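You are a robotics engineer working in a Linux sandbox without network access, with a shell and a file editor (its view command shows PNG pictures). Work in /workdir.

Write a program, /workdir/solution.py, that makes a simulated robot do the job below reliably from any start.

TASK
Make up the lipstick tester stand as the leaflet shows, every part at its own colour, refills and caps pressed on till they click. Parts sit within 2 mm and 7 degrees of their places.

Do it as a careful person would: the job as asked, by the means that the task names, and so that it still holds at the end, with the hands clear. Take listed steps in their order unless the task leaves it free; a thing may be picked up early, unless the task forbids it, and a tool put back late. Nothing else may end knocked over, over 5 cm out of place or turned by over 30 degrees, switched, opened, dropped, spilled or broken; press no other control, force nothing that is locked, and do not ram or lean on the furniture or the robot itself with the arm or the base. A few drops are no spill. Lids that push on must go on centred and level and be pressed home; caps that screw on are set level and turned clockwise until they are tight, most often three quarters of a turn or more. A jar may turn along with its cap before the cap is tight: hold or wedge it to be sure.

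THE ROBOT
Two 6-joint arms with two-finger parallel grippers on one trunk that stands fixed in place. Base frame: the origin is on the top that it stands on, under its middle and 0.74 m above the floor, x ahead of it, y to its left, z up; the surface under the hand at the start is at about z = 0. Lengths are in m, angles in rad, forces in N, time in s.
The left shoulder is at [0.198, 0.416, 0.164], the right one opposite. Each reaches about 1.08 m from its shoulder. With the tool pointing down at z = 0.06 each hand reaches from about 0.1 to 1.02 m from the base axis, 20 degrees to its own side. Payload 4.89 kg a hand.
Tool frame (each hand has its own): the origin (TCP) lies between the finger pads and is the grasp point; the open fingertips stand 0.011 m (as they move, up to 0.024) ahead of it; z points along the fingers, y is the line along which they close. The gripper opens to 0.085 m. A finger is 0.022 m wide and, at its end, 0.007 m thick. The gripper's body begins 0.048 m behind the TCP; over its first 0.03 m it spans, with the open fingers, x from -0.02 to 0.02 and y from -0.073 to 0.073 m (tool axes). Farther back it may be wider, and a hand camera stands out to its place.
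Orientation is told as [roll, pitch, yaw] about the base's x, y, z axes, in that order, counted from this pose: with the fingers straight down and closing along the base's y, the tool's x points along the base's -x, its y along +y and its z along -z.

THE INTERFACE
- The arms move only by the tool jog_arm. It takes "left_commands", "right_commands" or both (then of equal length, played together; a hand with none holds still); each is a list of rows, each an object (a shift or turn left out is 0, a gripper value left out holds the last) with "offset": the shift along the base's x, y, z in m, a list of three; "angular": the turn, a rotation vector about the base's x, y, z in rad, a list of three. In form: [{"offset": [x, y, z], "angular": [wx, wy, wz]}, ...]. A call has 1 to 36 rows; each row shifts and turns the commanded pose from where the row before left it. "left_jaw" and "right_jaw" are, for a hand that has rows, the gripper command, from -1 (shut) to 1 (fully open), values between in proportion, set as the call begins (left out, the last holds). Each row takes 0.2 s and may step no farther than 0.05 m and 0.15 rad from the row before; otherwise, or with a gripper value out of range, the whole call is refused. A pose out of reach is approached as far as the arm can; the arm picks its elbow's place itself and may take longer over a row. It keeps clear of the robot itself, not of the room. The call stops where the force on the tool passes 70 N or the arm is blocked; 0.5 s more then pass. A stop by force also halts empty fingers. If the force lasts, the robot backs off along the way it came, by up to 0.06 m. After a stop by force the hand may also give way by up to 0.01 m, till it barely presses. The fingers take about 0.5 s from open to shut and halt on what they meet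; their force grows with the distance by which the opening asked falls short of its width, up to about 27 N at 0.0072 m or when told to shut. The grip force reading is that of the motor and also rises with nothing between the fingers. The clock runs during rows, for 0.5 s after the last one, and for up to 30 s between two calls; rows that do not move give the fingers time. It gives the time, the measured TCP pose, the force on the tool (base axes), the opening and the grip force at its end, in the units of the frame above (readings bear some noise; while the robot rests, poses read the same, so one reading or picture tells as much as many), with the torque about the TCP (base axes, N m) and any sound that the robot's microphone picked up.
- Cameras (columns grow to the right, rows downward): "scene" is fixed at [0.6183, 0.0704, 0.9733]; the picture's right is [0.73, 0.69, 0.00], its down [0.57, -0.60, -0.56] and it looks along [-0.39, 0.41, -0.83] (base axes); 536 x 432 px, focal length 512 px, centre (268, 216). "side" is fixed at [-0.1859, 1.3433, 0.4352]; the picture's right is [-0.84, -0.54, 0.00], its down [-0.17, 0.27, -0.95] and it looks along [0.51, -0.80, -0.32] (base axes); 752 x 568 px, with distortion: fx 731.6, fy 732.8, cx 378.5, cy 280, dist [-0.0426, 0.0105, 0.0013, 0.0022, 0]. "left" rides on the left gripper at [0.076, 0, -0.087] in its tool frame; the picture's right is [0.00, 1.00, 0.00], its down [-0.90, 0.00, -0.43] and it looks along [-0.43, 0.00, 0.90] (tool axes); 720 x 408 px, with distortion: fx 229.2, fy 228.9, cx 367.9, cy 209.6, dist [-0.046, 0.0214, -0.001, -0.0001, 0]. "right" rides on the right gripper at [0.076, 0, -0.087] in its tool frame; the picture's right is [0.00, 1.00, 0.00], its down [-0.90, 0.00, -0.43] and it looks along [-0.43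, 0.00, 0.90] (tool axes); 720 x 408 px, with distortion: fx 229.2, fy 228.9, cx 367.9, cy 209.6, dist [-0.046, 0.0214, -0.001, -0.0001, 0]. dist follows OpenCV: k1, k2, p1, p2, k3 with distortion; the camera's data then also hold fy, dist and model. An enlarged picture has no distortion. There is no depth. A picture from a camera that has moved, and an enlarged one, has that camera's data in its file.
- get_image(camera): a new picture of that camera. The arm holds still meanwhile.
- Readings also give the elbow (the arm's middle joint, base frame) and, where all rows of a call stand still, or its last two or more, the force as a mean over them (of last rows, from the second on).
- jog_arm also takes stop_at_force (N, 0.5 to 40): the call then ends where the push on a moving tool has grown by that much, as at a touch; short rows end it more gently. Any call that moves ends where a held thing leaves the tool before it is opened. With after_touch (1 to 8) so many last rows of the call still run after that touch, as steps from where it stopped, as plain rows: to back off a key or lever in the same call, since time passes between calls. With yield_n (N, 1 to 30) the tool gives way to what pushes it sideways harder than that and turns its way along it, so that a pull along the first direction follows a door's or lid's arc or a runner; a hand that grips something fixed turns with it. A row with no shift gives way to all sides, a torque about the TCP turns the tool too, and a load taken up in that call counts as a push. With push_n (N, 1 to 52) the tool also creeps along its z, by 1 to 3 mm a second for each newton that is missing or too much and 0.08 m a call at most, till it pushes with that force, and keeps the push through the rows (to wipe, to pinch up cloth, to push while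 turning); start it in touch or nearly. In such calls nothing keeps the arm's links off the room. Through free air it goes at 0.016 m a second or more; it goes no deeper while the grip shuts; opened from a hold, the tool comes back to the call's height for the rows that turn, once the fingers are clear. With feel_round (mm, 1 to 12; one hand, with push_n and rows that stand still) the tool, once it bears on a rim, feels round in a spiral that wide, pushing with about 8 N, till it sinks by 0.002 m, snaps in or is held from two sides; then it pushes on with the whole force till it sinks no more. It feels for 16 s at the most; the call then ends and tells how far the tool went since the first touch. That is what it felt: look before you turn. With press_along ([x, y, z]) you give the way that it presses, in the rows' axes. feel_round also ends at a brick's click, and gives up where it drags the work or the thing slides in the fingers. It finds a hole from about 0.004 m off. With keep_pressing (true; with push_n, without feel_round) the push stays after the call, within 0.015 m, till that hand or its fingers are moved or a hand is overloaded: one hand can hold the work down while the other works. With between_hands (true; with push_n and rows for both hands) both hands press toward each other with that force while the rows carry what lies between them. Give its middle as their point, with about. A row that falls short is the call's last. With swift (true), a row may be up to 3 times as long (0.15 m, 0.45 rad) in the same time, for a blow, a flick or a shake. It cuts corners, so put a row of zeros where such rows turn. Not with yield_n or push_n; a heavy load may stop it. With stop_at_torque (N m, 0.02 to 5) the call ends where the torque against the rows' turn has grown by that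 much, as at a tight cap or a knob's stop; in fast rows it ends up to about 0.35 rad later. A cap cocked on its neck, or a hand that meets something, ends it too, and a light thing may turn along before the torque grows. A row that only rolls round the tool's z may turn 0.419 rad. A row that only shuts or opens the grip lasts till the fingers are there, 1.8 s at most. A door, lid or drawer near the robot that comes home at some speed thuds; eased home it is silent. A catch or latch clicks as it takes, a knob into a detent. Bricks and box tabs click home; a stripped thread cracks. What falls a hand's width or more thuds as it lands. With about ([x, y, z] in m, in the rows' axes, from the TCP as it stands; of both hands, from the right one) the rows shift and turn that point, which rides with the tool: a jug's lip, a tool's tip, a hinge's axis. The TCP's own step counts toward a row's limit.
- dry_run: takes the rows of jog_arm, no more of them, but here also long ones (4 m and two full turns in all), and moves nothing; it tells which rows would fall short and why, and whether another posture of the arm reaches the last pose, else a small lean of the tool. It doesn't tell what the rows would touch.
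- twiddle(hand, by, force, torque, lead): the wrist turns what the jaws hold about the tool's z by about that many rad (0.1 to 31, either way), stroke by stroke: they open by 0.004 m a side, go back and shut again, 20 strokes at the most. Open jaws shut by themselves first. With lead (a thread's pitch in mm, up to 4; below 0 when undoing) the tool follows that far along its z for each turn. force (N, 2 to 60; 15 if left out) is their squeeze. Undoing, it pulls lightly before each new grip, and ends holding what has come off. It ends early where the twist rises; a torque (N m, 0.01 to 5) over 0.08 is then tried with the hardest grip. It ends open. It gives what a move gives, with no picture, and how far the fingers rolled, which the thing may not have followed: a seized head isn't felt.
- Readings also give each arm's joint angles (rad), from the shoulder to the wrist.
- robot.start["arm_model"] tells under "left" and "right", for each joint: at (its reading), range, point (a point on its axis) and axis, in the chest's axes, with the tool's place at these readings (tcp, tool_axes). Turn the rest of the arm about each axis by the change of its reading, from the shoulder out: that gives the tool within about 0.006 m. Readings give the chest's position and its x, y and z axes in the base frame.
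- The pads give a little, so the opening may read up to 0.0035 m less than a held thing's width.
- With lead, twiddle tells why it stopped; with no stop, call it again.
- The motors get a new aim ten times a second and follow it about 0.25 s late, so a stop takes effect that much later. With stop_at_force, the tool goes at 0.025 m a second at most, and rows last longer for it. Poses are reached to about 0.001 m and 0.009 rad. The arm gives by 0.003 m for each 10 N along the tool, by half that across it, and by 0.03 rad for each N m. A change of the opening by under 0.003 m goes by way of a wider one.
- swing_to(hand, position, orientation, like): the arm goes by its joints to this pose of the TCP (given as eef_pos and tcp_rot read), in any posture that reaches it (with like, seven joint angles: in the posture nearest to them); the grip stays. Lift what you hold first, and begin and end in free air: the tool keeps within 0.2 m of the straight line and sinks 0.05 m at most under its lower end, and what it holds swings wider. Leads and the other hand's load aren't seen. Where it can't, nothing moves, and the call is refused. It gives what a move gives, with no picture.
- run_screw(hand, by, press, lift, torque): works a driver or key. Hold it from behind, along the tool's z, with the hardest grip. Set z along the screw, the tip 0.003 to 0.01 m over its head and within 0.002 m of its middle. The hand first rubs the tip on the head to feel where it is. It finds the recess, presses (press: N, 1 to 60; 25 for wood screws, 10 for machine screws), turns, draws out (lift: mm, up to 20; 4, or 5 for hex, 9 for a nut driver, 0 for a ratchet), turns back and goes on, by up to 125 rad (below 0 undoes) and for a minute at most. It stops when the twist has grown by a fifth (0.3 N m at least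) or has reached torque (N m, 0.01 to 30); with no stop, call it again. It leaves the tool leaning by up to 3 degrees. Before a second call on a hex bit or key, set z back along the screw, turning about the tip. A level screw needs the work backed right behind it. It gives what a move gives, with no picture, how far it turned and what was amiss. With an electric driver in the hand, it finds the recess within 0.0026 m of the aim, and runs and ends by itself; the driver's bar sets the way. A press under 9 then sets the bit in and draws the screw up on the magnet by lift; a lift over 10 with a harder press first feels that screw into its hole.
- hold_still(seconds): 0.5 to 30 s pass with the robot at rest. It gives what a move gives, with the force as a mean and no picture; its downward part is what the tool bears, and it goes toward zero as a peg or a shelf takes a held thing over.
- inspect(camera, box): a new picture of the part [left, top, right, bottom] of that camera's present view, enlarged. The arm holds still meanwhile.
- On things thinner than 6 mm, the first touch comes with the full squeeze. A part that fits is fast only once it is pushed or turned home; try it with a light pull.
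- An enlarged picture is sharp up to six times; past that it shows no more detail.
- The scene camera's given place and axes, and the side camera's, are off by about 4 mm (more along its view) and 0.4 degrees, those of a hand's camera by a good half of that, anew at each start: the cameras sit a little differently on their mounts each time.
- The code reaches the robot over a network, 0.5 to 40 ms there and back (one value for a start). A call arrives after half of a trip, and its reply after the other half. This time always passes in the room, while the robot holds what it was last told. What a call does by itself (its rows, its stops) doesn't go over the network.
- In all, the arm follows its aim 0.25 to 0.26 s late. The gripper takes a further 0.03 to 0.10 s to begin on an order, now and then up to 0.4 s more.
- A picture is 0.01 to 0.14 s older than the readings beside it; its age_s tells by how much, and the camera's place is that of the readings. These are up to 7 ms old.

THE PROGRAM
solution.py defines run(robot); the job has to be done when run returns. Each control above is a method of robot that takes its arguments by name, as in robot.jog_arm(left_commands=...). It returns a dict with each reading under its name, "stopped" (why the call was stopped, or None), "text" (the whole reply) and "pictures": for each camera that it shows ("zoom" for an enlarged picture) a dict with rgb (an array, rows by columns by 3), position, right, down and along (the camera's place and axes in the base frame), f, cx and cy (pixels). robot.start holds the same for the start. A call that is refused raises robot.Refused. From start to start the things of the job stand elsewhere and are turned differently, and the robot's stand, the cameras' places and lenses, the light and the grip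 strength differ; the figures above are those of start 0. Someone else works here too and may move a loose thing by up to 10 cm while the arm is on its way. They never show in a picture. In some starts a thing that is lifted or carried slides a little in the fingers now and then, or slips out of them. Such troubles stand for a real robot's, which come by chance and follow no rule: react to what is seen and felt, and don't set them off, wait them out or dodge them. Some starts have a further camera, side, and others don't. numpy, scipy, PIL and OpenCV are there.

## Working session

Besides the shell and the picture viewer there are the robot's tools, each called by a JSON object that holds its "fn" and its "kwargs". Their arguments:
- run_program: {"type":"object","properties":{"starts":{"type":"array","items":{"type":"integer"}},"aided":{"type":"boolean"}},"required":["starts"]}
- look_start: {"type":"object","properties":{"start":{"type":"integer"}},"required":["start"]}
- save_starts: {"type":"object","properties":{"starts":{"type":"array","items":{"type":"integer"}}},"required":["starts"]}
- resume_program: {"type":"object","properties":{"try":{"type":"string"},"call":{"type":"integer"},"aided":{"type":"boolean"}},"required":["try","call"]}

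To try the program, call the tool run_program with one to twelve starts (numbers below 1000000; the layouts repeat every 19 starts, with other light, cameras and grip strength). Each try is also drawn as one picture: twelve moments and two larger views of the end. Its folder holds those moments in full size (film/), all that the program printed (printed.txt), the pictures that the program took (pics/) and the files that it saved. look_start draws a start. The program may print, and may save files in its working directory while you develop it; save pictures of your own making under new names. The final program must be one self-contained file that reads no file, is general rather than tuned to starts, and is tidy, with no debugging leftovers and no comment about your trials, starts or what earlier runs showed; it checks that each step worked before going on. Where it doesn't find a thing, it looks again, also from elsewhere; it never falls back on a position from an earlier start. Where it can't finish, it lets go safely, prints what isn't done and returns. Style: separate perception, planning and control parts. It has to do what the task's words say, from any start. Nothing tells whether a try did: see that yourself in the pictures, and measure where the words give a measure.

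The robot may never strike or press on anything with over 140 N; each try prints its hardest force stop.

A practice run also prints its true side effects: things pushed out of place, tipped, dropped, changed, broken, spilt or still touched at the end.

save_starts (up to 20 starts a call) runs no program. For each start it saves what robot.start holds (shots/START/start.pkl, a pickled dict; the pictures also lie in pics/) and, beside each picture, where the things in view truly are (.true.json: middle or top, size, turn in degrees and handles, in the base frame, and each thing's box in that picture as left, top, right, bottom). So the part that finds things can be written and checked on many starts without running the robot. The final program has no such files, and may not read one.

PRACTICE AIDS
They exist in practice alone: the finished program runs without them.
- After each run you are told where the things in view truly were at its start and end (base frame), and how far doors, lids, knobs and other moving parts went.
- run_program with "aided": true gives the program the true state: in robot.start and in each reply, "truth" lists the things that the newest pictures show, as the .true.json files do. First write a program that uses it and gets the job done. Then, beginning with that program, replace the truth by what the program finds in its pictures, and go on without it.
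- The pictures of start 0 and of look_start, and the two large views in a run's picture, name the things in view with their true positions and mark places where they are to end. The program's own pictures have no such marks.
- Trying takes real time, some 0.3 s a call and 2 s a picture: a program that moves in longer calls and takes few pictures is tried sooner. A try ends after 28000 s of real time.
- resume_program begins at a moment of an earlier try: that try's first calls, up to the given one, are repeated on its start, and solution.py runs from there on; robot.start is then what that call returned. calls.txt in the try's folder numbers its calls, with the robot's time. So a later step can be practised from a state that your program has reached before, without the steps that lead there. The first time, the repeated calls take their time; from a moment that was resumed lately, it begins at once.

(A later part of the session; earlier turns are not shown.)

View /workdir/v/a.png

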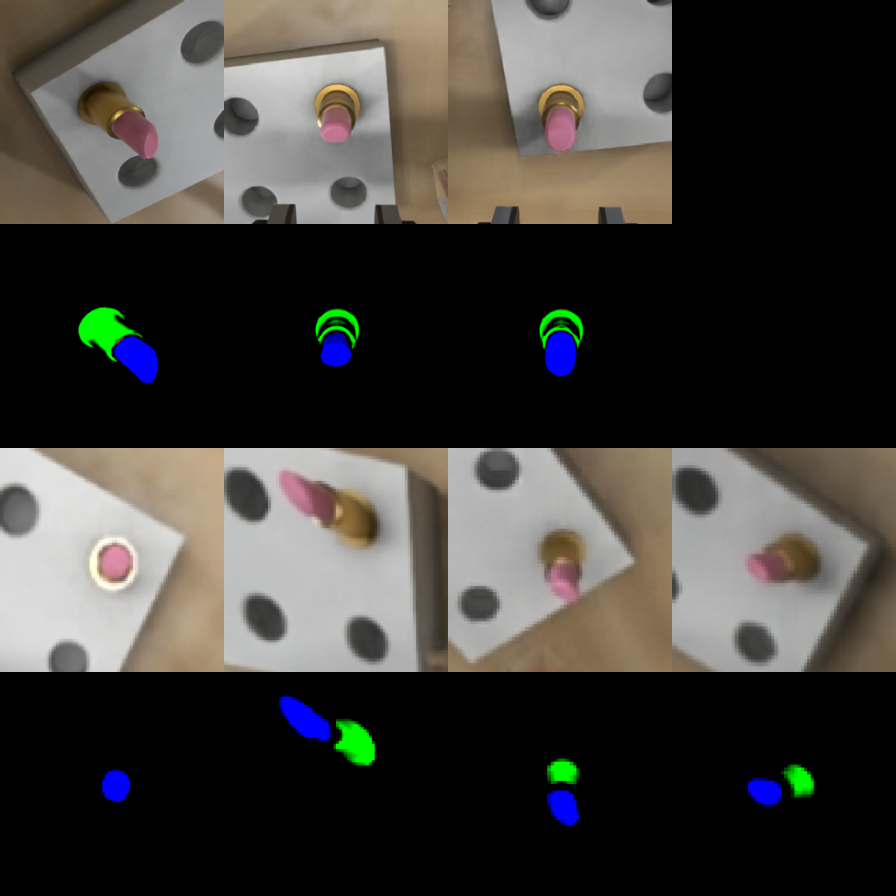

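```bash
cd /workdir; ls; wc -l src/*; cat src/a_base.py src/b_things.py
```

```text
build.sh
col1.py
col2.py
col3.py
col4.py
dev
e1.py
e2.py
exp_head.py
geo1.py
geo2.py
hm.py
hm2.py
kin0.py
kin_core.py
mont.py
obs.pkl
pics
runs
shots
solution.py
src
start0
t1.py
v
   277 src/a_base.py
   105 src/b_things.py
   350 src/c_see.py
   308 src/d_fine.py
   330 src/e_map.py
   448 src/f_plan.py
   122 src/g_hand.py
   447 src/h_job.py
  2387 total
"""Makes up the lipstick tester stand: four cases, four refills, four caps and the header sign.

The file has four parts: the model of the robot and the job, perception, planning and control.
"""
import contextlib
import copy
import functools
import itertools
from collections import Counter
from dataclasses import dataclass, field, replace

import cv2
import numpy as np
from scipy import ndimage
from scipy.optimize import linear_sum_assignment
from scipy.spatial.transform import Rotation

# ======================================================================================
# Model: geometry, the robot and the things of the job
# ======================================================================================

X, Y, Z = np.eye(3)
DOWN = np.diag([-1.0, 1.0, -1.0])


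def turn(vector):
    """Rotation matrix of a rotation vector."""
    return Rotation.from_rotvec(vector).as_matrix()


def rotvec(matrix):
    return Rotation.from_matrix(matrix).as_rotvec()


def norm(v):
    return np.linalg.norm(v, axis=-1)


def unit(v):
    return v / np.maximum(norm(v), 1e-12)[..., None]


def dot(a, b):
    return (a * b).sum(-1)


def wrap(angle, period=2 * np.pi):
    return (angle + period / 2) % period - period / 2


def heading(angle):
    """Level unit vector that points at this angle."""
    return np.stack([np.cos(angle), np.sin(angle), np.zeros_like(angle)], -1)


def bearing(v):
    return np.arctan2(v[..., 1], v[..., 0])


def frame(position=(0, 0, 0), rotation=np.eye(3)):
    """Poses are 4 x 4 matrices; most functions also take stacks of them."""
    position, rotation = np.asarray(position, float), np.asarray(rotation, float)
    pose = np.zeros(np.broadcast_shapes(position.shape[:-1], rotation.shape[:-2]) + (4, 4))
    pose[..., :3, :3], pose[..., :3, 3], pose[..., 3, 3] = rotation, position, 1
    return pose


def origin(pose):
    return pose[..., :3, 3]


def axes(pose):
    return pose[..., :3, :3]


def shifted(pose, offset):
    return frame(origin(pose) + offset, axes(pose))


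def carry(pose, points):
    """Points (n x 3) given in the frame of a pose, in the base frame."""
    return points @ np.swapaxes(axes(pose), -1, -2) + origin(pose)[..., None, :]


def between(a, b, count):
    """Poses on the straight way from a (left out) to b."""
    steps = np.arange(1, count + 1)[:, None] / count
    return frame(origin(a) + steps * (origin(b) - origin(a)), turn(steps * rotvec(axes(b) @ axes(a).T)) @ axes(a))


def segment_distance(points, a, b):
    along = np.clip(dot(points - a, b - a) / dot(b - a, b - a), 0, 1)
    return norm(points - a - along[..., None] * (b - a))


def pointing_down(position, yaw):
    """Tool pose with the fingers straight down and the camera looking toward this heading."""
    return frame(position, turn(np.multiply.outer(yaw, Z)) @ DOWN)


def square(half_x, half_y, x=0.0, y=0.0):
    return np.array([(x + a * half_x, y + b * half_y, 0) for a, b in ((1, 1), (-1, 1), (-1, -1), (1, -1))])


def circle(radius, corners=32):
    return radius * heading(np.arange(corners) * 2 * np.pi / corners)


class Prism:
    """A convex ring drawn up along z, with the paint of its side and of its ends."""

    def __init__(self, ring, low, high, side=None, ends=None):
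        self.ring, self.low, self.high, self.side, self.ends = ring, low, high, side, ends
        self.points = np.concatenate([ring + low * Z, ring + high * Z])
        self.outward = unit(np.cross(np.roll(ring, -1, 0) - ring, Z))
        self.normals, self.bounds = np.r_[self.outward, [-Z, Z]], np.r_[dot(self.outward, ring), -low, high]

    def skin(self, spacing):
        """Points spread over the surface."""
        rim = np.concatenate([np.linspace(a, b, int(norm(b - a) / spacing) + 1, endpoint=False)
                              for a, b in zip(self.ring, np.roll(self.ring, -1, 0))])
        levels = np.linspace(self.low, self.high, int((self.high - self.low) / spacing) + 2)
        return np.concatenate([rim + z * Z for z in levels] + [(rim[::2] + self.ring.mean(0)) / 2 + self.high * Z])

    def hides(self, eye, points, margin):
        """Whether the solid, grown by a margin, stands between the eye and each point."""
        start, end = self.normals @ eye - self.bounds - margin, points @ self.normals.T - self.bounds - margin
        share = start / np.where(start == end, 1e-12, start - end)
        enter = np.where(start > 0, np.where(end < 0, share, 2), 0).max(1)
        leave = np.where(end > 0, np.where(start < 0, share, -1), 1).min(1)
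        return enter < leave

    def edges(self, eye):
        """The edges that face the eye: start, end, a direction into the painted face (or 0) and its paint."""
        ring, ahead = self.ring, np.roll(self.ring, -1, 0)
        facing = (dot(eye - ring, self.outward) > 0) & bool(self.side)
        found = []
        for level, up in ((self.high, 1), (self.low, -1)):
            end_seen = bool(self.ends) and up * (eye[2] - level) > 0
            for k in np.flatnonzero(facing | end_seen):
                inward = 0 * Z if facing[k] and end_seen else -up * Z if facing[k] else -self.outward[k]
                found.append((ring[k] + level * Z, ahead[k] + level * Z, inward))
        for k in np.flatnonzero(facing != np.roll(facing, 1)):
            found.append((ring[k] + self.low * Z, ring[k] + self.high * Z, unit(ring.mean(0) - ring[k])))
        return np.array(found).reshape(-1, 3, 3)


class Plate(Prism):
    """A ring in x and z drawn out along y; it only serves to give edges."""

    def edges(self, eye):
        return super().edges(eye[[0, 2, 1]])[..., [0, 2, 1]]


FULL_OPENING = 0.085
PAD_HALF_WIDTH = 0.011
CAMERA_EYE = np.array([0.076, 0, -0.087])


def tip_reach(opening):
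    """How far the fingertips stand ahead of the TCP."""
    return np.sqrt(0.0571 ** 2 - (opening / 2 - 0.0049) ** 2) - 0.0329 + 0.0094 * opening


def hand_solids(opening):
    """The camera, the gripper's body and its fingers in the tool frame."""
    tip, half = tip_reach(opening), opening / 2
    solids = [Prism(square(0.016, 0.014, 0.082), -0.118, -0.083), Prism(circle(0.040, 12), -0.16, -0.078),
              Prism(square(0.015, 0.069), -0.092, -0.078), Prism(square(0.0105, 0.02, -0.0455), -0.12, -0.085),
              Prism(square(0.02, 0.02), -0.078, -0.06)]
    for side in (-1, 1):
        for width, inner, outer, back, front in ((0.011, half, half + 0.008, tip - 0.010, tip),
                                                 (0.011, half, half + 0.015, tip - 0.036, tip - 0.010),
                                                 (0.018, half + 0.004, half + 0.030, tip - 0.052, tip - 0.036),
                                                 (0.020, 0.004, min(0.073, half + 0.05), -0.078, tip - 0.060)):
            solids.append(Prism(square(width, (outer - inner) / 2, 0, side * (outer + inner) / 2), back, front))
    return solids


class Arm:
    """Kinematics of one arm, and how far its hand keeps from the robot's own body."""

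    JOINTS = [0, 1, 3, 4, 5, 6]

    def __init__(self, name, start):
        model, chest = start["arm_model"][name], np.array(start["chest position"])
        points = np.array(model["point"])[self.JOINTS] + chest
        spins = np.array(model["axis"])[self.JOINTS]
        self.limits = np.array(model["range"])[self.JOINTS]
        self.sense, self.base = np.sign(spins[0, 2]), points[0]
        side = self.sense * spins[1]
        self.shoulder_out, self.elbow_out, self.wrist_out = (points[[1, 2, 4]] - points[0]) @ side
        self.upper, self.fore = (norm(v - (v @ side) * side) for v in np.diff(points[1:4], axis=0))
        to_tool = np.array(model["tcp"]) + chest - points[4]
        self.wrist, self.tool = abs(to_tool @ spins[4]), to_tool @ np.array(model["tool_axes"])[2]

    def joints(self, pose):
        """Inverse kinematics with the elbow up; NaN where the pose is out of reach."""
        ahead = pose[..., :3, 2]
        flange = origin(pose) - self.tool * ahead - self.base
        with np.errstate(invalid="ignore"):
            swing = bearing(flange) - self.sense * np.arcsin(self.wrist_out / norm(flange[..., :2]))
            out, across = heading(swing), heading(swing + np.pi / 2)
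            link = unit(np.cross(ahead, across))
            wrist = flange - self.wrist * link
            far, high = dot(wrist, out), wrist[..., 2]
            elbow = np.arccos((far ** 2 + high ** 2 - self.upper ** 2 - self.fore ** 2) / (2 * self.upper * self.fore))
        lift = np.arctan2(far, high) - np.arctan2(self.fore * np.sin(elbow), self.upper + self.fore * np.cos(elbow))
        pitch = wrap(lift + elbow - np.arctan2(-link[..., 2], dot(link, out)) - 1.8) + 1.8
        lean = wrap(np.pi / 2 - np.arctan2(self.sense * dot(ahead, across), dot(ahead, np.cross(across, link))))
        back = -pose[..., :3, 0]
        roll = -self.sense * np.arctan2(dot(back, np.cross(link, ahead)), dot(back, link))
        return np.stack([self.sense * wrap(swing), lift, elbow, pitch, lean, roll], -1)

    def links(self, q):
        """Forward kinematics: the tool's pose and the corner points of the arm."""
        swing = self.sense * q[..., 0]
        out, across = heading(swing), heading(swing + np.pi / 2)
        side = self.sense * across
        lift, bend, pitch, lean, roll = (a[..., None] for a in (
            q[..., 1], q[..., 1] + q[..., 2], q[..., 1] + q[..., 2] - q[..., 3], q[..., 4] - np.pi / 2, -self.sense * q[..., 5]))
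        upper = self.upper * (np.cos(lift) * Z + np.sin(lift) * out)
        elbow = self.base + self.elbow_out * side + upper
        wrist1 = elbow + self.fore * (np.cos(bend) * Z + np.sin(bend) * out)
        wrist2 = wrist1 + (self.wrist_out - self.elbow_out) * side
        link = np.cos(pitch) * out - np.sin(pitch) * Z
        ahead = np.cos(lean) * np.cross(across, link) - np.sin(lean) * side
        first = -np.cos(roll) * link - np.sin(roll) * np.cross(link, ahead)
        flange = wrist2 + self.wrist * link
        pose = frame(flange + self.tool * ahead, np.stack([first, np.cross(ahead, first), ahead], -1))
        return dict(pose=pose, side=side, shoulder=self.base + self.shoulder_out * side, upper=upper,
                    elbow=elbow, wrist1=wrist1, wrist2=wrist2, flange=flange)

    def capsules(self, q):
        """The arm as capsules (end, end, radius), from its foot to the hand's body."""
        k = self.links(q)
        base, shoulder, side = self.base + 0 * k["side"], k["shoulder"], k["side"]
        foot = base * (1, 1, 0)
        return [(foot - 0.01 * Z, foot + 0.044 * Z, 0.092),
                (foot + 0.063 * Z, base + 0.02 * Z, 0.0863),
                (shoulder - 0.1 * side, shoulder + 0.02 * side, 0.0687),
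                (shoulder, shoulder + 0.4 * k["upper"], 0.089),
                (shoulder, shoulder + k["upper"], 0.07),
                (shoulder + k["upper"], k["elbow"], 0.07),
                (k["elbow"], k["wrist1"], 0.055),
                (k["wrist1"] - 0.02 * side, k["wrist2"], 0.055),
                (k["wrist2"], k["flange"], 0.055),
                (k["flange"], origin(k["pose"]) - 0.03 * k["pose"][..., :3, 2], 0.08)]

    def shoulder_gap(self, q, points):
        """Least gap from the shoulder and the upper arm to some points."""
        capsules = self.capsules(q)
        return np.min([segment_distance(points, a[..., None, :], b[..., None, :]).min(-1, initial=1) - r
                       for a, b, r in (capsules[2], capsules[4])], 0)

    def clearance(self, q, opening, others=()):
        """Least gap from the hand and wrist to the arm's root and to other capsules; -1 beyond the joints' range."""
        k = self.links(q)
        tip, half = tip_reach(opening), opening / 2
        balls = [(0.0788, 0, -0.1052, 0.0201)] + [(0, 0, z, 0.0551) for z in (-0.1, -0.14, -0.18, -0.22)]
        for s in (-1, 1):
            balls += [(0, s * (half - 0.0028), tip + 0.0035, 0.0024), (0, s * (half + 0.0024), tip - 0.0161, 0.0135),
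                      (0, s * (half + 0.0134), tip - 0.0579, 0.0221), (0, s * 0.0398, -0.0797, 0.0289)]
        balls = np.array(balls)
        link = unit(k["flange"] - k["wrist2"])
        wrist = [k["wrist2"] + d * link for d in (-0.02, 0.02, 0.06, 0.1)] + [k["wrist1"] + d * k["side"] for d in (-0.02, 0.03, 0.08)]
        centres = np.concatenate([carry(k["pose"], balls[:, :3]), np.stack(wrist, -2)], -2)
        radii = np.r_[balls[:, 3], [0.0337] * 4, [0.0527] * 3]
        gaps = [(segment_distance(centres, a[..., None, :], b[..., None, :]) - radii).min(-1) - r
                for a, b, r in self.capsules(q)[:4] + list(others)]
        forearm = np.stack([k["elbow"] + d * (k["wrist1"] - k["elbow"]) for d in np.linspace(0, 1, 7)], -2)
        gaps += [segment_distance(forearm, a, b).min(-1) - r - 0.05 for a, b, r in others]
        within = ((q > self.limits[:, 0] + 0.04) & (q < self.limits[:, 1] - 0.04)).all(-1) & (q[..., 2] > 0.3)
        return np.where(within, np.min(gaps, 0), -1.0)


TRUNK = [(0.0 * Z, 0.2 * Z - 0.03 * X, 0.07), (0.2 * Z - 0.045 * X, 0.8 * Z - 0.225 * X, 0.055)]


COLOURS = ("red", "orange", "pink", "purple")
SIGN = ("sign", "")
STEPS = [[(kind, colour) for colour in COLOURS] for kind in ("case", "refill", "cap")] + [[SIGN]]
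PITCH, SWATCH_Y, WELL_Y, SLOT_Y = 0.046, -0.038, -0.012, 0.036
STAND_TOP, WELL_FLOOR = 0.026, 0.012
HEIGHT = {"stand": STAND_TOP, "case": 0.036, "refill": 0.063, "cap": 0.048, "sign": 0.100, "holder": 0.018, "rack": 0.028,
          "display": 0.1, "spot": 0.04}
SEAT = {"case": WELL_FLOOR, "refill": 0.028, "cap": 0.050, "sign": WELL_FLOOR}
MOUTH = {"case": STAND_TOP, "refill": 0.048, "cap": 0.092, "sign": STAND_TOP}
WIDTH = {"case": 0.022, "refill": 0.016, "cap": 0.021, "sign": 0.004}
SIGN_FOOT, RACK_FLOOR = 0.005, 0.008
FLAT_REFILL = np.radians(97)


def slot_x(index):
    return (index - 1.5) * PITCH


# The things as convex solids, from the foot up. A thing's frame lies in the middle of its foot.
SHAPES = {
    "case": [Prism(square(0.011, 0.011), 0, 0.036, "colour", "colour")],
    "refill": [Prism(circle(0.0075), 0, 0.020, "gold", "gold"), Prism(circle(0.0105), 0.020, 0.022, "gold", "gold"),
               Prism(circle(0.008), 0.022, 0.041, "gold", "gold"), Prism(circle(0.0061), 0.041, 0.059, "colour")],
    "cap": [Prism(circle(0.0105), 0, 0.044, "clear"), Prism(circle(0.0097), 0.044, 0.048, "colour")],
    "sign": [Prism(square(0.070, 0.002), 0, 0.100, "pale", "pale")],
    "holder": [Prism(square(0.078, 0.022), 0, 0.018, "brown", "brown")],
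    "rack": [Prism(square(0.048, 0.048), 0, 0.028, "pale", "pale")],
    "stand": [Prism(square(0.100, 0.050), 0, STAND_TOP, "clear", "clear")],
    "display": [Prism(square(0.100, 0.050), 0, 0.1)],
    "spot": [Prism(circle(0.06, 8), 0, 0.04)],
}

SIGN_RING = np.concatenate([[(-0.07, 0, 0), (0.07, 0, 0)], circle(0.01, 24)[:7] + (0.06, 0.09, 0), circle(0.01, 24)[6:13] + (-0.06, 0.09, 0)])

# The solids and painted faces whose edges show sharply in a close picture.
OUTLINES = {
    "case": [Prism(square(0.011, 0.011), 0.0004, 0.0348, "colour", "colour")],
    "refill": [Prism(circle(0.0076), 0.0015, 0.020, "gold", "gold"), *SHAPES["refill"][1:3], Prism(circle(0.0061), 0.0425, 0.059, "colour")],
    "cap": [Prism(circle(0.0106), -0.0003, 0.0406, "clear"), Prism(circle(0.0107), 0.0406, 0.0455, "colour"),
            Prism(circle(0.0091), 0.048, 0.048, None, "colour")],
    "sign": [Plate(SIGN_RING, -0.002, 0.002, "plain", "plain")],
    "rack": SHAPES["rack"],
    "stand": [Prism(square(0.012, 0.007, slot_x(k), SWATCH_Y), STAND_TOP, STAND_TOP, None, "any") for k in range(4)]
             + [Prism(square(0.100, 0.050), STAND_TOP, STAND_TOP, None, "clear")],
}


@dataclass(eq=False)
class Thing:
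    kind: str
    colour: str
    pose: np.ndarray
    score: float = 0.0

    @property
    def name(self):
        return f"{self.colour} {self.kind}".strip()

    @property
    def key(self):
        return self.kind, self.colour

    @property
    def middle(self):
        return origin(self.pose) + self.pose[:3, 2] * HEIGHT[self.kind] / 2

    @property
    def tilt(self):
        return np.arccos(np.clip(self.pose[2, 2], -1, 1))

    @property
    def corners(self):
        return carry(self.pose, np.concatenate([solid.points for solid in SHAPES[self.kind]]))

    @property
    def ends(self):
        return origin(self.pose), 2 * self.middle - origin(self.pose)

    def skin(self, spacing):
        return carry(self.pose, np.concatenate([solid.skin(spacing) for solid in SHAPES[self.kind]]))

    def contains(self, point, margin):
        inside = carry(np.linalg.inv(self.pose), point[None])[0]
        return any((solid.normals @ inside - solid.bounds).max() < margin for solid in SHAPES[self.kind])

    def hides(self, eye, points, margin):
        inside = carry(np.linalg.inv(self.pose), np.r_[eye[None], points])
        return np.any([solid.hides(inside[0], inside[1:], margin) for solid in SHAPES[self.kind]], 0)


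def standing(position, yaw=0.0):
    return frame(position, turn(np.multiply.outer(yaw, Z)))


def flat_sign(middle, yaw):
    """Pose of the sign as it lies on the table with its top toward this heading."""
    return standing(middle * (1, 1, 0), yaw) @ frame((-HEIGHT["sign"] / 2, 0, WIDTH["sign"] / 2), np.array([Y, Z, X]).T)


def along(foot, axis):
    """Pose of a thing with its axis this way and its y level."""
    across = unit(np.cross(Z, axis)) if abs(axis[2]) < 0.9999 else Y
    return frame(foot, np.stack([np.cross(across, axis), across, axis], -1))
```

```bash
cd /workdir; cat src/d_fine.py
```

```text
FAINTEST_BORE, CLOSE_SCALE = 0.13, 1500


class Edges:
    """Points on the visible edges of a thing in one view, each with the place where the picture has that edge."""

    def __init__(self, thing, view, reach, others=()):
        self.view = view
        eye = carry(np.linalg.inv(thing.pose), view.eye[None])[0]
        points, ways, inward, paints = [], [], [], []
        for solid in OUTLINES[thing.kind]:
            for start, end, into in solid.edges(eye):
                count = int(np.clip(norm(end - start) / 0.0015, 12 if thing.kind == "sign" and start[1] != end[1] else 1, 24))
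                for share in (np.arange(count) + 1) / (count + 1):
                    points.append(start + share * (end - start))
                    ways.append(unit(end - start))
                    inward.append(into)
                    paints.append((solid.side or solid.ends).replace("colour", thing.colour))
        points, ways, inward, paints = map(np.array, (points, ways, inward, paints))
        places = carry(thing.pose, points)
        pixels = view.project(places)
        keep = view.unhidden(places, others, 0.001) & (places[:, 2] > -0.003)
        for solid in SHAPES[thing.kind] if thing.kind == "refill" else ():
            keep &= ~solid.hides(eye, points, -0.0002)
        if thing.kind == "refill":
            keep &= points[:, 2] < 0.054
        self.points, self.paints, pixels, places = points[keep], paints[keep], pixels[keep], places[keep]
        self.ways = ways[keep]
        way, into = (view.project(places + 1e-4 * v[keep] @ axes(thing.pose).T) - pixels for v in (ways, inward))
        self.normals = unit(way)[:, ::-1] * (1, -1)
        self.normals *= np.where(dot(self.normals, into) > 0, -1, 1)[:, None]
        self.scale = view.scale(thing.middle)
        self.search(pixels, unit(way), norm(into) > 0, max(reach * self.scale, 1.5))

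    def search(self, pixels, ways, sided, reach):
        """Looks along each normal for the strongest step that has the right paint on its inner side."""
        steps = np.arange(-np.ceil(reach) - 3, np.ceil(reach) + 3.1, 0.5)
        line = pixels[:, None] + steps[:, None] * self.normals[:, None]

        def along_normals(image):
            strips = [cv2.remap(image, np.float32(line + side * ways[:, None]), None, cv2.INTER_LINEAR,
                                borderMode=cv2.BORDER_REPLICATE) for side in (-1.5, 0, 1.5)] if len(line) else [line[..., 0]]
            return np.mean(strips, 0)
        slope = ndimage.gaussian_filter1d(np.atleast_3d(along_normals(self.view.balanced())), 1.5, axis=1, order=1)
        strength = 2 * norm(slope)
        liking = np.ones_like(strength)
        for paint in set(self.paints[sided]) & {*COLOURS, "any", "pale"}:
            rows = sided & (self.paints == paint)
            cover = along_normals(self.view[paint])[rows]
            liking[rows, 5:-5] = 0.1 + np.clip(cover[:, :-10] - cover[:, 10:], 0, 1)
        peaks = (strength >= np.roll(strength, 1, 1)) & (strength >= np.roll(strength, -1, 1)) & (abs(steps) <= reach)
        merit = peaks * np.sqrt(strength) * liking * np.exp(-(steps / reach) ** 2)
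        rows, best = np.arange(len(pixels)), np.clip(merit.argmax(1), 1, len(steps) - 2)
        before, here, after = (strength[rows, best + k] for k in (-1, 0, 1))
        offsets = steps[best] + 0.25 * np.clip((after - before) / np.maximum(2 * here - before - after, 1e-6), -1, 1)
        self.targets = pixels + offsets[:, None] * self.normals
        self.trust = np.where(np.isin(self.paints, ("gold", "clear")), 0.4, 1.0)
        self.weights = self.trust * ramp(here, 0.008, 0.03) * np.minimum(liking[rows, best] + 0.1, 1) * (merit[rows, best] > 0)

    def errors(self, pose):
        """Distances from the thing's edges at this pose to those found, in units of their likely error."""
        return dot(self.view.project(carry(pose, self.points)) - self.targets, self.normals) / (0.3 + 0.00012 * self.scale)


def solve(errors, weights, count, priors):
    """Robust least squares for a few unknowns near zero, each held loosely by its prior spread."""
    x = np.zeros(count)
    base = errors(x)
    slope = np.array([errors(0.1 * step) - base for step in np.eye(count)]) / 0.1
    for softness in (6, 4, 2.5, 1.5, 1.5, 1.5):
        w = weights / (1 + ((base + x @ slope) / softness) ** 2)
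        x = -np.linalg.solve((slope * w) @ slope.T + np.diag(np.broadcast_to(priors, count) ** -2.0), (slope * w) @ base)
    return x


def fit_edges(thing, views, free, others=(), reaches=(0.002, 0.0012, 0.0007), stiffness=0.0):
    """Moves a thing until its edges lie on those in the views; its score is the share of them that do.

    A stiffness, one for each freedom, holds it near to where it began.
    """
    moved = 0.0
    for reach in reaches:
        found = [Edges(thing, view, reach, others) for view in views]
        moves = freedoms(thing, free) if isinstance(free, str) else free

        def errors(x):
            return np.concatenate([edges.errors(nudged(thing, x @ moves)) for edges in found] + [0.1 * (moved + x)])
        weights = np.concatenate([edges.weights for edges in found])
        step = solve(errors, np.r_[weights, 100 * np.broadcast_to(stiffness, len(moves))], len(moves), 2.0)
        score = (weights * (abs(errors(step)[:len(weights)]) < 2)).sum() / (sum(edges.trust.sum() for edges in found) + 3)
        thing, moved = replace(thing, pose=nudged(thing, step @ moves), score=float(score)), moved + step
    return thing


def calibrate(camera, stand, views, others=()):
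    """Finds the camera's true seat on the hand from views of the stand at rest; gives the stand's pose too."""
    for reach in (0.005, 0.003, 0.002, 0.001, 0.001):
        found = [Edges(stand, view, reach, others) for view in views]
        moves, offset, twist = freedoms(stand, "xyw"), camera.offset, camera.twist

        def errors(x):
            camera.offset, camera.twist = offset + 0.001 * x[3:6], twist + 0.002 * x[6:]
            pose = nudged(stand, x[:3] @ moves)
            seat = np.r_[(camera.offset - camera.told) / 0.002, camera.twist / 0.004]
            return np.concatenate([edges.errors(pose) for edges in found] + [seat])
        step = solve(errors, np.concatenate([edges.weights for edges in found] + [np.full(6, 8.0)]), 9, 10.0)
        errors(step)
        stand = replace(stand, pose=nudged(stand, step[:3] @ moves))
    return stand


def find_rack(views):
    """The white rack for refills, if there is one."""
    sight = sum(TABLE_GRID.warp(v, v["open"], HEIGHT["rack"]) for v in views)
    white = np.float32(sum(TABLE_GRID.warp(v, v["pale"] * v["open"], HEIGHT["rack"]) for v in views) / np.maximum(sight, 2))
    spot = cv2.blur(white, (25, 25)) - 1.5 * cv2.blur(white, (61, 61))
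    peaks = np.argwhere((spot == ndimage.maximum_filter(spot, 31)) & (spot > 0.15))
    racks = []
    for peak in sorted(peaks, key=lambda p: -spot[tuple(p)])[:4]:
        centre = TABLE_GRID.point(*peak)
        near = best_views(views, centre)
        for yaw in np.radians([0, 30, 60]) if len(near) > 1 else ():
            rough = fit_shape(Thing("rack", "", standing(centre, yaw)), near, "xyw", (0.008, 0.008, 0.005, 0.004, 0.002, 0.002, 0.0))
            rack = fit_edges(rough, near[:3], "xyw", reaches=(0.005, 0.003, 0.002))
            if rack.score > 0.3 and max(Window(view, rack).table_round(rack) for view in near) > 0.3:
                racks.append(replace(rack, score=(rough.score + rack.score) / 2))
    return max((rack for rack in racks if rack.score > 0.4), key=lambda rack: rack.score, default=None)


def floors(point, supports):
    """The heights at which a thing may rest at this place."""
    found, covered = [], False
    for support in supports:
        inside = carry(np.linalg.inv(support.pose), point[None])[0, :2]
        beyond = (abs(inside) - SHAPES[support.kind][0].ring[0, :2]).max()
        found += [HEIGHT[support.kind]] * int(beyond < 0) + [RACK_FLOOR] * int(support.kind == "rack" and beyond < 0.015)
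        found += [WELL_FLOOR] * int(support.kind == "stand" and any(norm(inside - (slot_x(k), WELL_Y)) < 0.012 for k in range(4)))
        covered |= beyond < -0.012
    return found if covered else found + [0.0]


def settled(refill, eye, supports):
    """A refill moved along the line of sight until it rests on the nearest surface, flat if it is nearly so."""
    lowest = refill.corners[:, 2].min()
    floor = min(floors(refill.middle, supports), key=lambda floor: abs(floor - lowest))
    if abs(floor - lowest) > 0.008:
        return refill
    if abs(refill.tilt - FLAT_REFILL) < 0.22:
        way = np.sin(FLAT_REFILL) * unit(refill.pose[:3, 2] * (1, 1, 0)) + np.cos(FLAT_REFILL) * Z
        refill = replace(refill, pose=along(refill.middle - HEIGHT["refill"] / 2 * way, way))
    sight = refill.middle - eye
    return replace(refill, pose=shifted(refill.pose, sight * (floor - refill.corners[:, 2].min()) / sight[2]))


def bore_contrast(case, views, others=()):
    """How much darker the middle of a case's mouth is than its corners, in the views that face it."""
    points = carry(case.pose, np.r_[circle(0.0035, 8), square(0.0088, 0.0088)] + 0.0355 * Z)
    contrasts = []
    for view in views:
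        if unit(view.eye - case.middle) @ case.pose[:3, 2] > 0.35 and view.unhidden(points, others, 0.001).all():
            light = view.sample("light", points)
            contrasts.append(1 - np.median(light[:8]) / max(np.median(light[8:]), 0.025))
    return np.mean(contrasts) if contrasts else FAINTEST_BORE


def mouth_found(part, views, others=()):
    """A part as it is; a case turned end for end if the views show that its mouth is at the other end."""
    if part.kind != "case":
        return part
    return max(part, turned_over(part), key=lambda case: bore_contrast(case, views, others))


def body_way(point, views, paint, reach, tilts, floor):
    """The direction from a part's foot to its coloured end, read from the paint of its body, and how sure that is."""
    tilts, headings = np.meshgrid(np.radians(tilts), np.radians(np.arange(0, 360, 12)))
    ways = (np.sin(tilts)[..., None] * heading(headings) + np.cos(tilts)[..., None] * Z).reshape(-1, 3)
    share = np.mean([v.sample(paint, point - ways[:, None] * np.linspace(0.014, reach, 6)[:, None]).mean(1) for v in views], 0)
    share *= point[2] - reach * ways[:, 2] > floor - 0.003
    return ways[share.argmax()], share.max()


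def guesses(colour, point, views, floor):
    """The parts that a spot of colour may belong to."""
    foot, height = point * (1, 1, 0) + floor * Z, point[2] - floor
    found = []
    if 0.008 < height < 0.036:
        found += [Thing("case", colour, standing(foot, yaw)) for yaw in np.radians([0, 30, 60])]
    if 0.003 < height < 0.02:
        found += [Thing("case", colour, along(foot + 0.011 * Z - 0.018 * way, way)) for way in heading(np.radians([0, 45, 90, 135]))]
    if 0.034 < height < 0.06:
        found.append(Thing("cap", colour, standing(foot)))
    if -0.004 < height < 0.022:
        way, share = body_way(point, views, "grey", 0.04, [90], floor)
        found += [Thing("cap", colour, along(foot + 0.0105 * Z - 0.045 * way, way))] * int(share > 0.3)
    if -0.004 < height < 0.012:
        found.append(turned_over(Thing("cap", colour, standing(foot))))
    way, share = body_way(point, views, "gold", 0.046, [0, 20, 45, 65, 80, 95], floor)
    return found + [Thing("refill", colour, along(point - 0.05 * way, way))] * int(share > 0.25)


def posture(part):
    """The freedoms that a loose part has in the way that it stands, lies or leans."""
    upright, level = abs(part.pose[2, 2]) > 1 - 1e-9, abs(part.pose[2, 2]) < 1e-9
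    if part.kind == "refill" and not (upright and origin(part.pose)[2] < 0.004) and abs(part.tilt - FLAT_REFILL) > 1e-6:
        return "xyzt"
    if part.kind == "sign" and not upright:
        return ""
    if part.kind in ("case", "cap") and not upright and not level:
        return "xy"
    return "xy" if part.kind in ("cap", "refill") and upright else "xyw"


def turned_over(part):
    return replace(part, pose=part.pose @ frame(HEIGHT[part.kind] * Z, DOWN))


def colour_share(part, views):
    """How much of the colour that the views show on a part's painted end is its own."""
    end = SHAPES[part.kind][-1].points
    points = carry(part.pose, (end + end.mean(0)) / 2)
    amounts = {colour: sum(v.sample(colour, points).sum() for v in views) for colour in COLOURS}
    return amounts[part.colour] / (sum(amounts.values()) + 1e-3)


def recognise(guess, views, supports):
    """Fits a guess to the views and scores it by its colours and by its edges.

    From afar, what is not upright or shows no bore may as well be something else, and scores less.
    """
    part = fit_shape(guess, views, "xyzt" if guess.kind == "refill" else posture(guess))
    if part.score < 0.2:
        return part
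    shape_score = part.score
    if part.kind == "refill" and part.tilt < 0.35:
        floor = min(floors(part.middle, supports), key=lambda floor: abs(floor - origin(part.pose)[2]))
        part = replace(part, pose=standing(part.middle * (1, 1, 0) + floor * Z))
    part = fit_edges(part, views[:3], posture(part), reaches=(0.003, 0.002))
    part = settled(part, views[0].eye, supports) if part.kind == "refill" else mouth_found(part, views)
    score = (shape_score + part.score) / 2 * ramp(colour_share(part, views), 0.1, 0.6)
    if views[0].scale(part.middle) < CLOSE_SCALE and part.kind != "refill":
        score *= 1 if part.tilt < 0.3 else 0.8
        score *= 0.5 + 0.5 * ramp(bore_contrast(part, views), 0.15, 0.45) if part.kind == "case" else 1
    return replace(part, score=float(score))


def leaning(kind, colour, point, views):
    """A case or cap that may lean in any way, fitted round a spot of its colour in close views."""
    turns = Rotation.random(250 if kind == "case" else 120, random_state=0).as_matrix()
    reach, free = (HEIGHT[kind] / 2, "xyzts") if kind == "case" else (HEIGHT[kind] - 0.002, "xyzt")
    fits = [Thing(kind, colour, frame(point - reach * way[:, 2], way)) for way in turns]
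    fits = [part for part in fits if part.corners[:, 2].min() > -0.008]
    windows = [Window(view, Thing(kind, colour, standing(point - reach * Z)), 0.03) for view in views]
    fits.sort(key=lambda part: sum(norm(window.mismatch(kind, part.pose, 0.002)) ** 2 for window in windows))
    fits = sorted((fit_shape(part, views, free, (0.003, 0.002, 0.001)) for part in fits[:12]), key=lambda part: -part.score)
    for rough in (fit_shape(part, views, free, (0.001, 0.001, 0.0, 0.0)) for part in fits[:3] if part.score > 0.15):
        part = mouth_found(fit_edges(rough, views, free, reaches=(0.003, 0.002, 0.002)), views)
        handicap = 0.035 if kind == "case" and abs(np.sin(2 * part.tilt)) > 0.5 else 0.1
        if part.corners[:, 2].min() > -0.002:
            yield replace(part, score=(rough.score + part.score) / 2 * ramp(colour_share(part, views), 0.1, 0.6) - handicap)


def spare_spots(views, colour, known):
    """The spots of one colour that belong to none of the known things, each with the nearest views of it."""
    for point, seen_in in colour_spots(views, colour):
        if not any(thing.contains(point, 0.004) for thing in known):
            nearest = best_views(views, point, 4)
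            if max(COLOURS, key=lambda name: sum(v.sample(name, point + circle(0.002, 6)).sum() for v in nearest)) == colour:
                yield point, seen_in[:5]


def candidates(views, fixtures, supports):
    """All that may be a loose case, refill or cap in the views."""
    swatches = [carry(fixtures[0].pose, square(0.013, 0.008, slot_x(k), SWATCH_Y) + STAND_TOP * Z) for k in range(4)]
    for colour in COLOURS:
        for point, near in spare_spots(views, colour, fixtures):
            for floor in set(floors(point, supports)) - {RACK_FLOOR}:
                for guess in guesses(colour, point, near, floor):
                    if floor or guess.kind == "refill" or max(Window(v, guess).table_round(guess) for v in near) > 0.3:
                        yield recognise(guess, near, supports)
            if near[0].scale(point) > CLOSE_SCALE:
                yield from leaning("case", colour, point, [view.without(swatches) for view in near])
                yield from leaning("cap", colour, point, near)


def shown_whole(part, views):
    return sum(view.unhidden(part.corners, (), 0).all() for view in views) > 1


def find_parts(views, scene):
    """The loose cases, refills and caps that the views show: at most one of each sort, and one in each place."""
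    def merit(part):
        known = scene.loose.get(part.key)
        expected = bool(known) and norm(known.middle - part.middle) < 0.008
        rejected = sum(other.key == part.key and norm(other.middle - part.middle) < 0.015 for other in scene.rejected)
        return max(part.score - 0.2 + 0.1 * expected - 0.15 * rejected, 0) ** 2

    parts = [part for part in candidates(views, scene.fixtures(), scene.supports()) if part.score > 0.25 and part.key not in scene.seated]
    keys, places, best = sorted({part.key for part in parts}), [], {}
    for part in sorted(parts, key=lambda part: -part.score):
        place = next((k for k, other in enumerate(places) if segment_distance(part.middle, *other.ends) < 0.016), len(places))
        places += [part] * (place == len(places))
        best.setdefault((place, keys.index(part.key)), part)
    merits = np.zeros((len(places), len(keys)))
    for cell, part in best.items():
        merits[cell] = merit(part)
    return [best[cell] for cell in zip(*linear_sum_assignment(merits, maximize=True)) if merits[cell] > 0]
```

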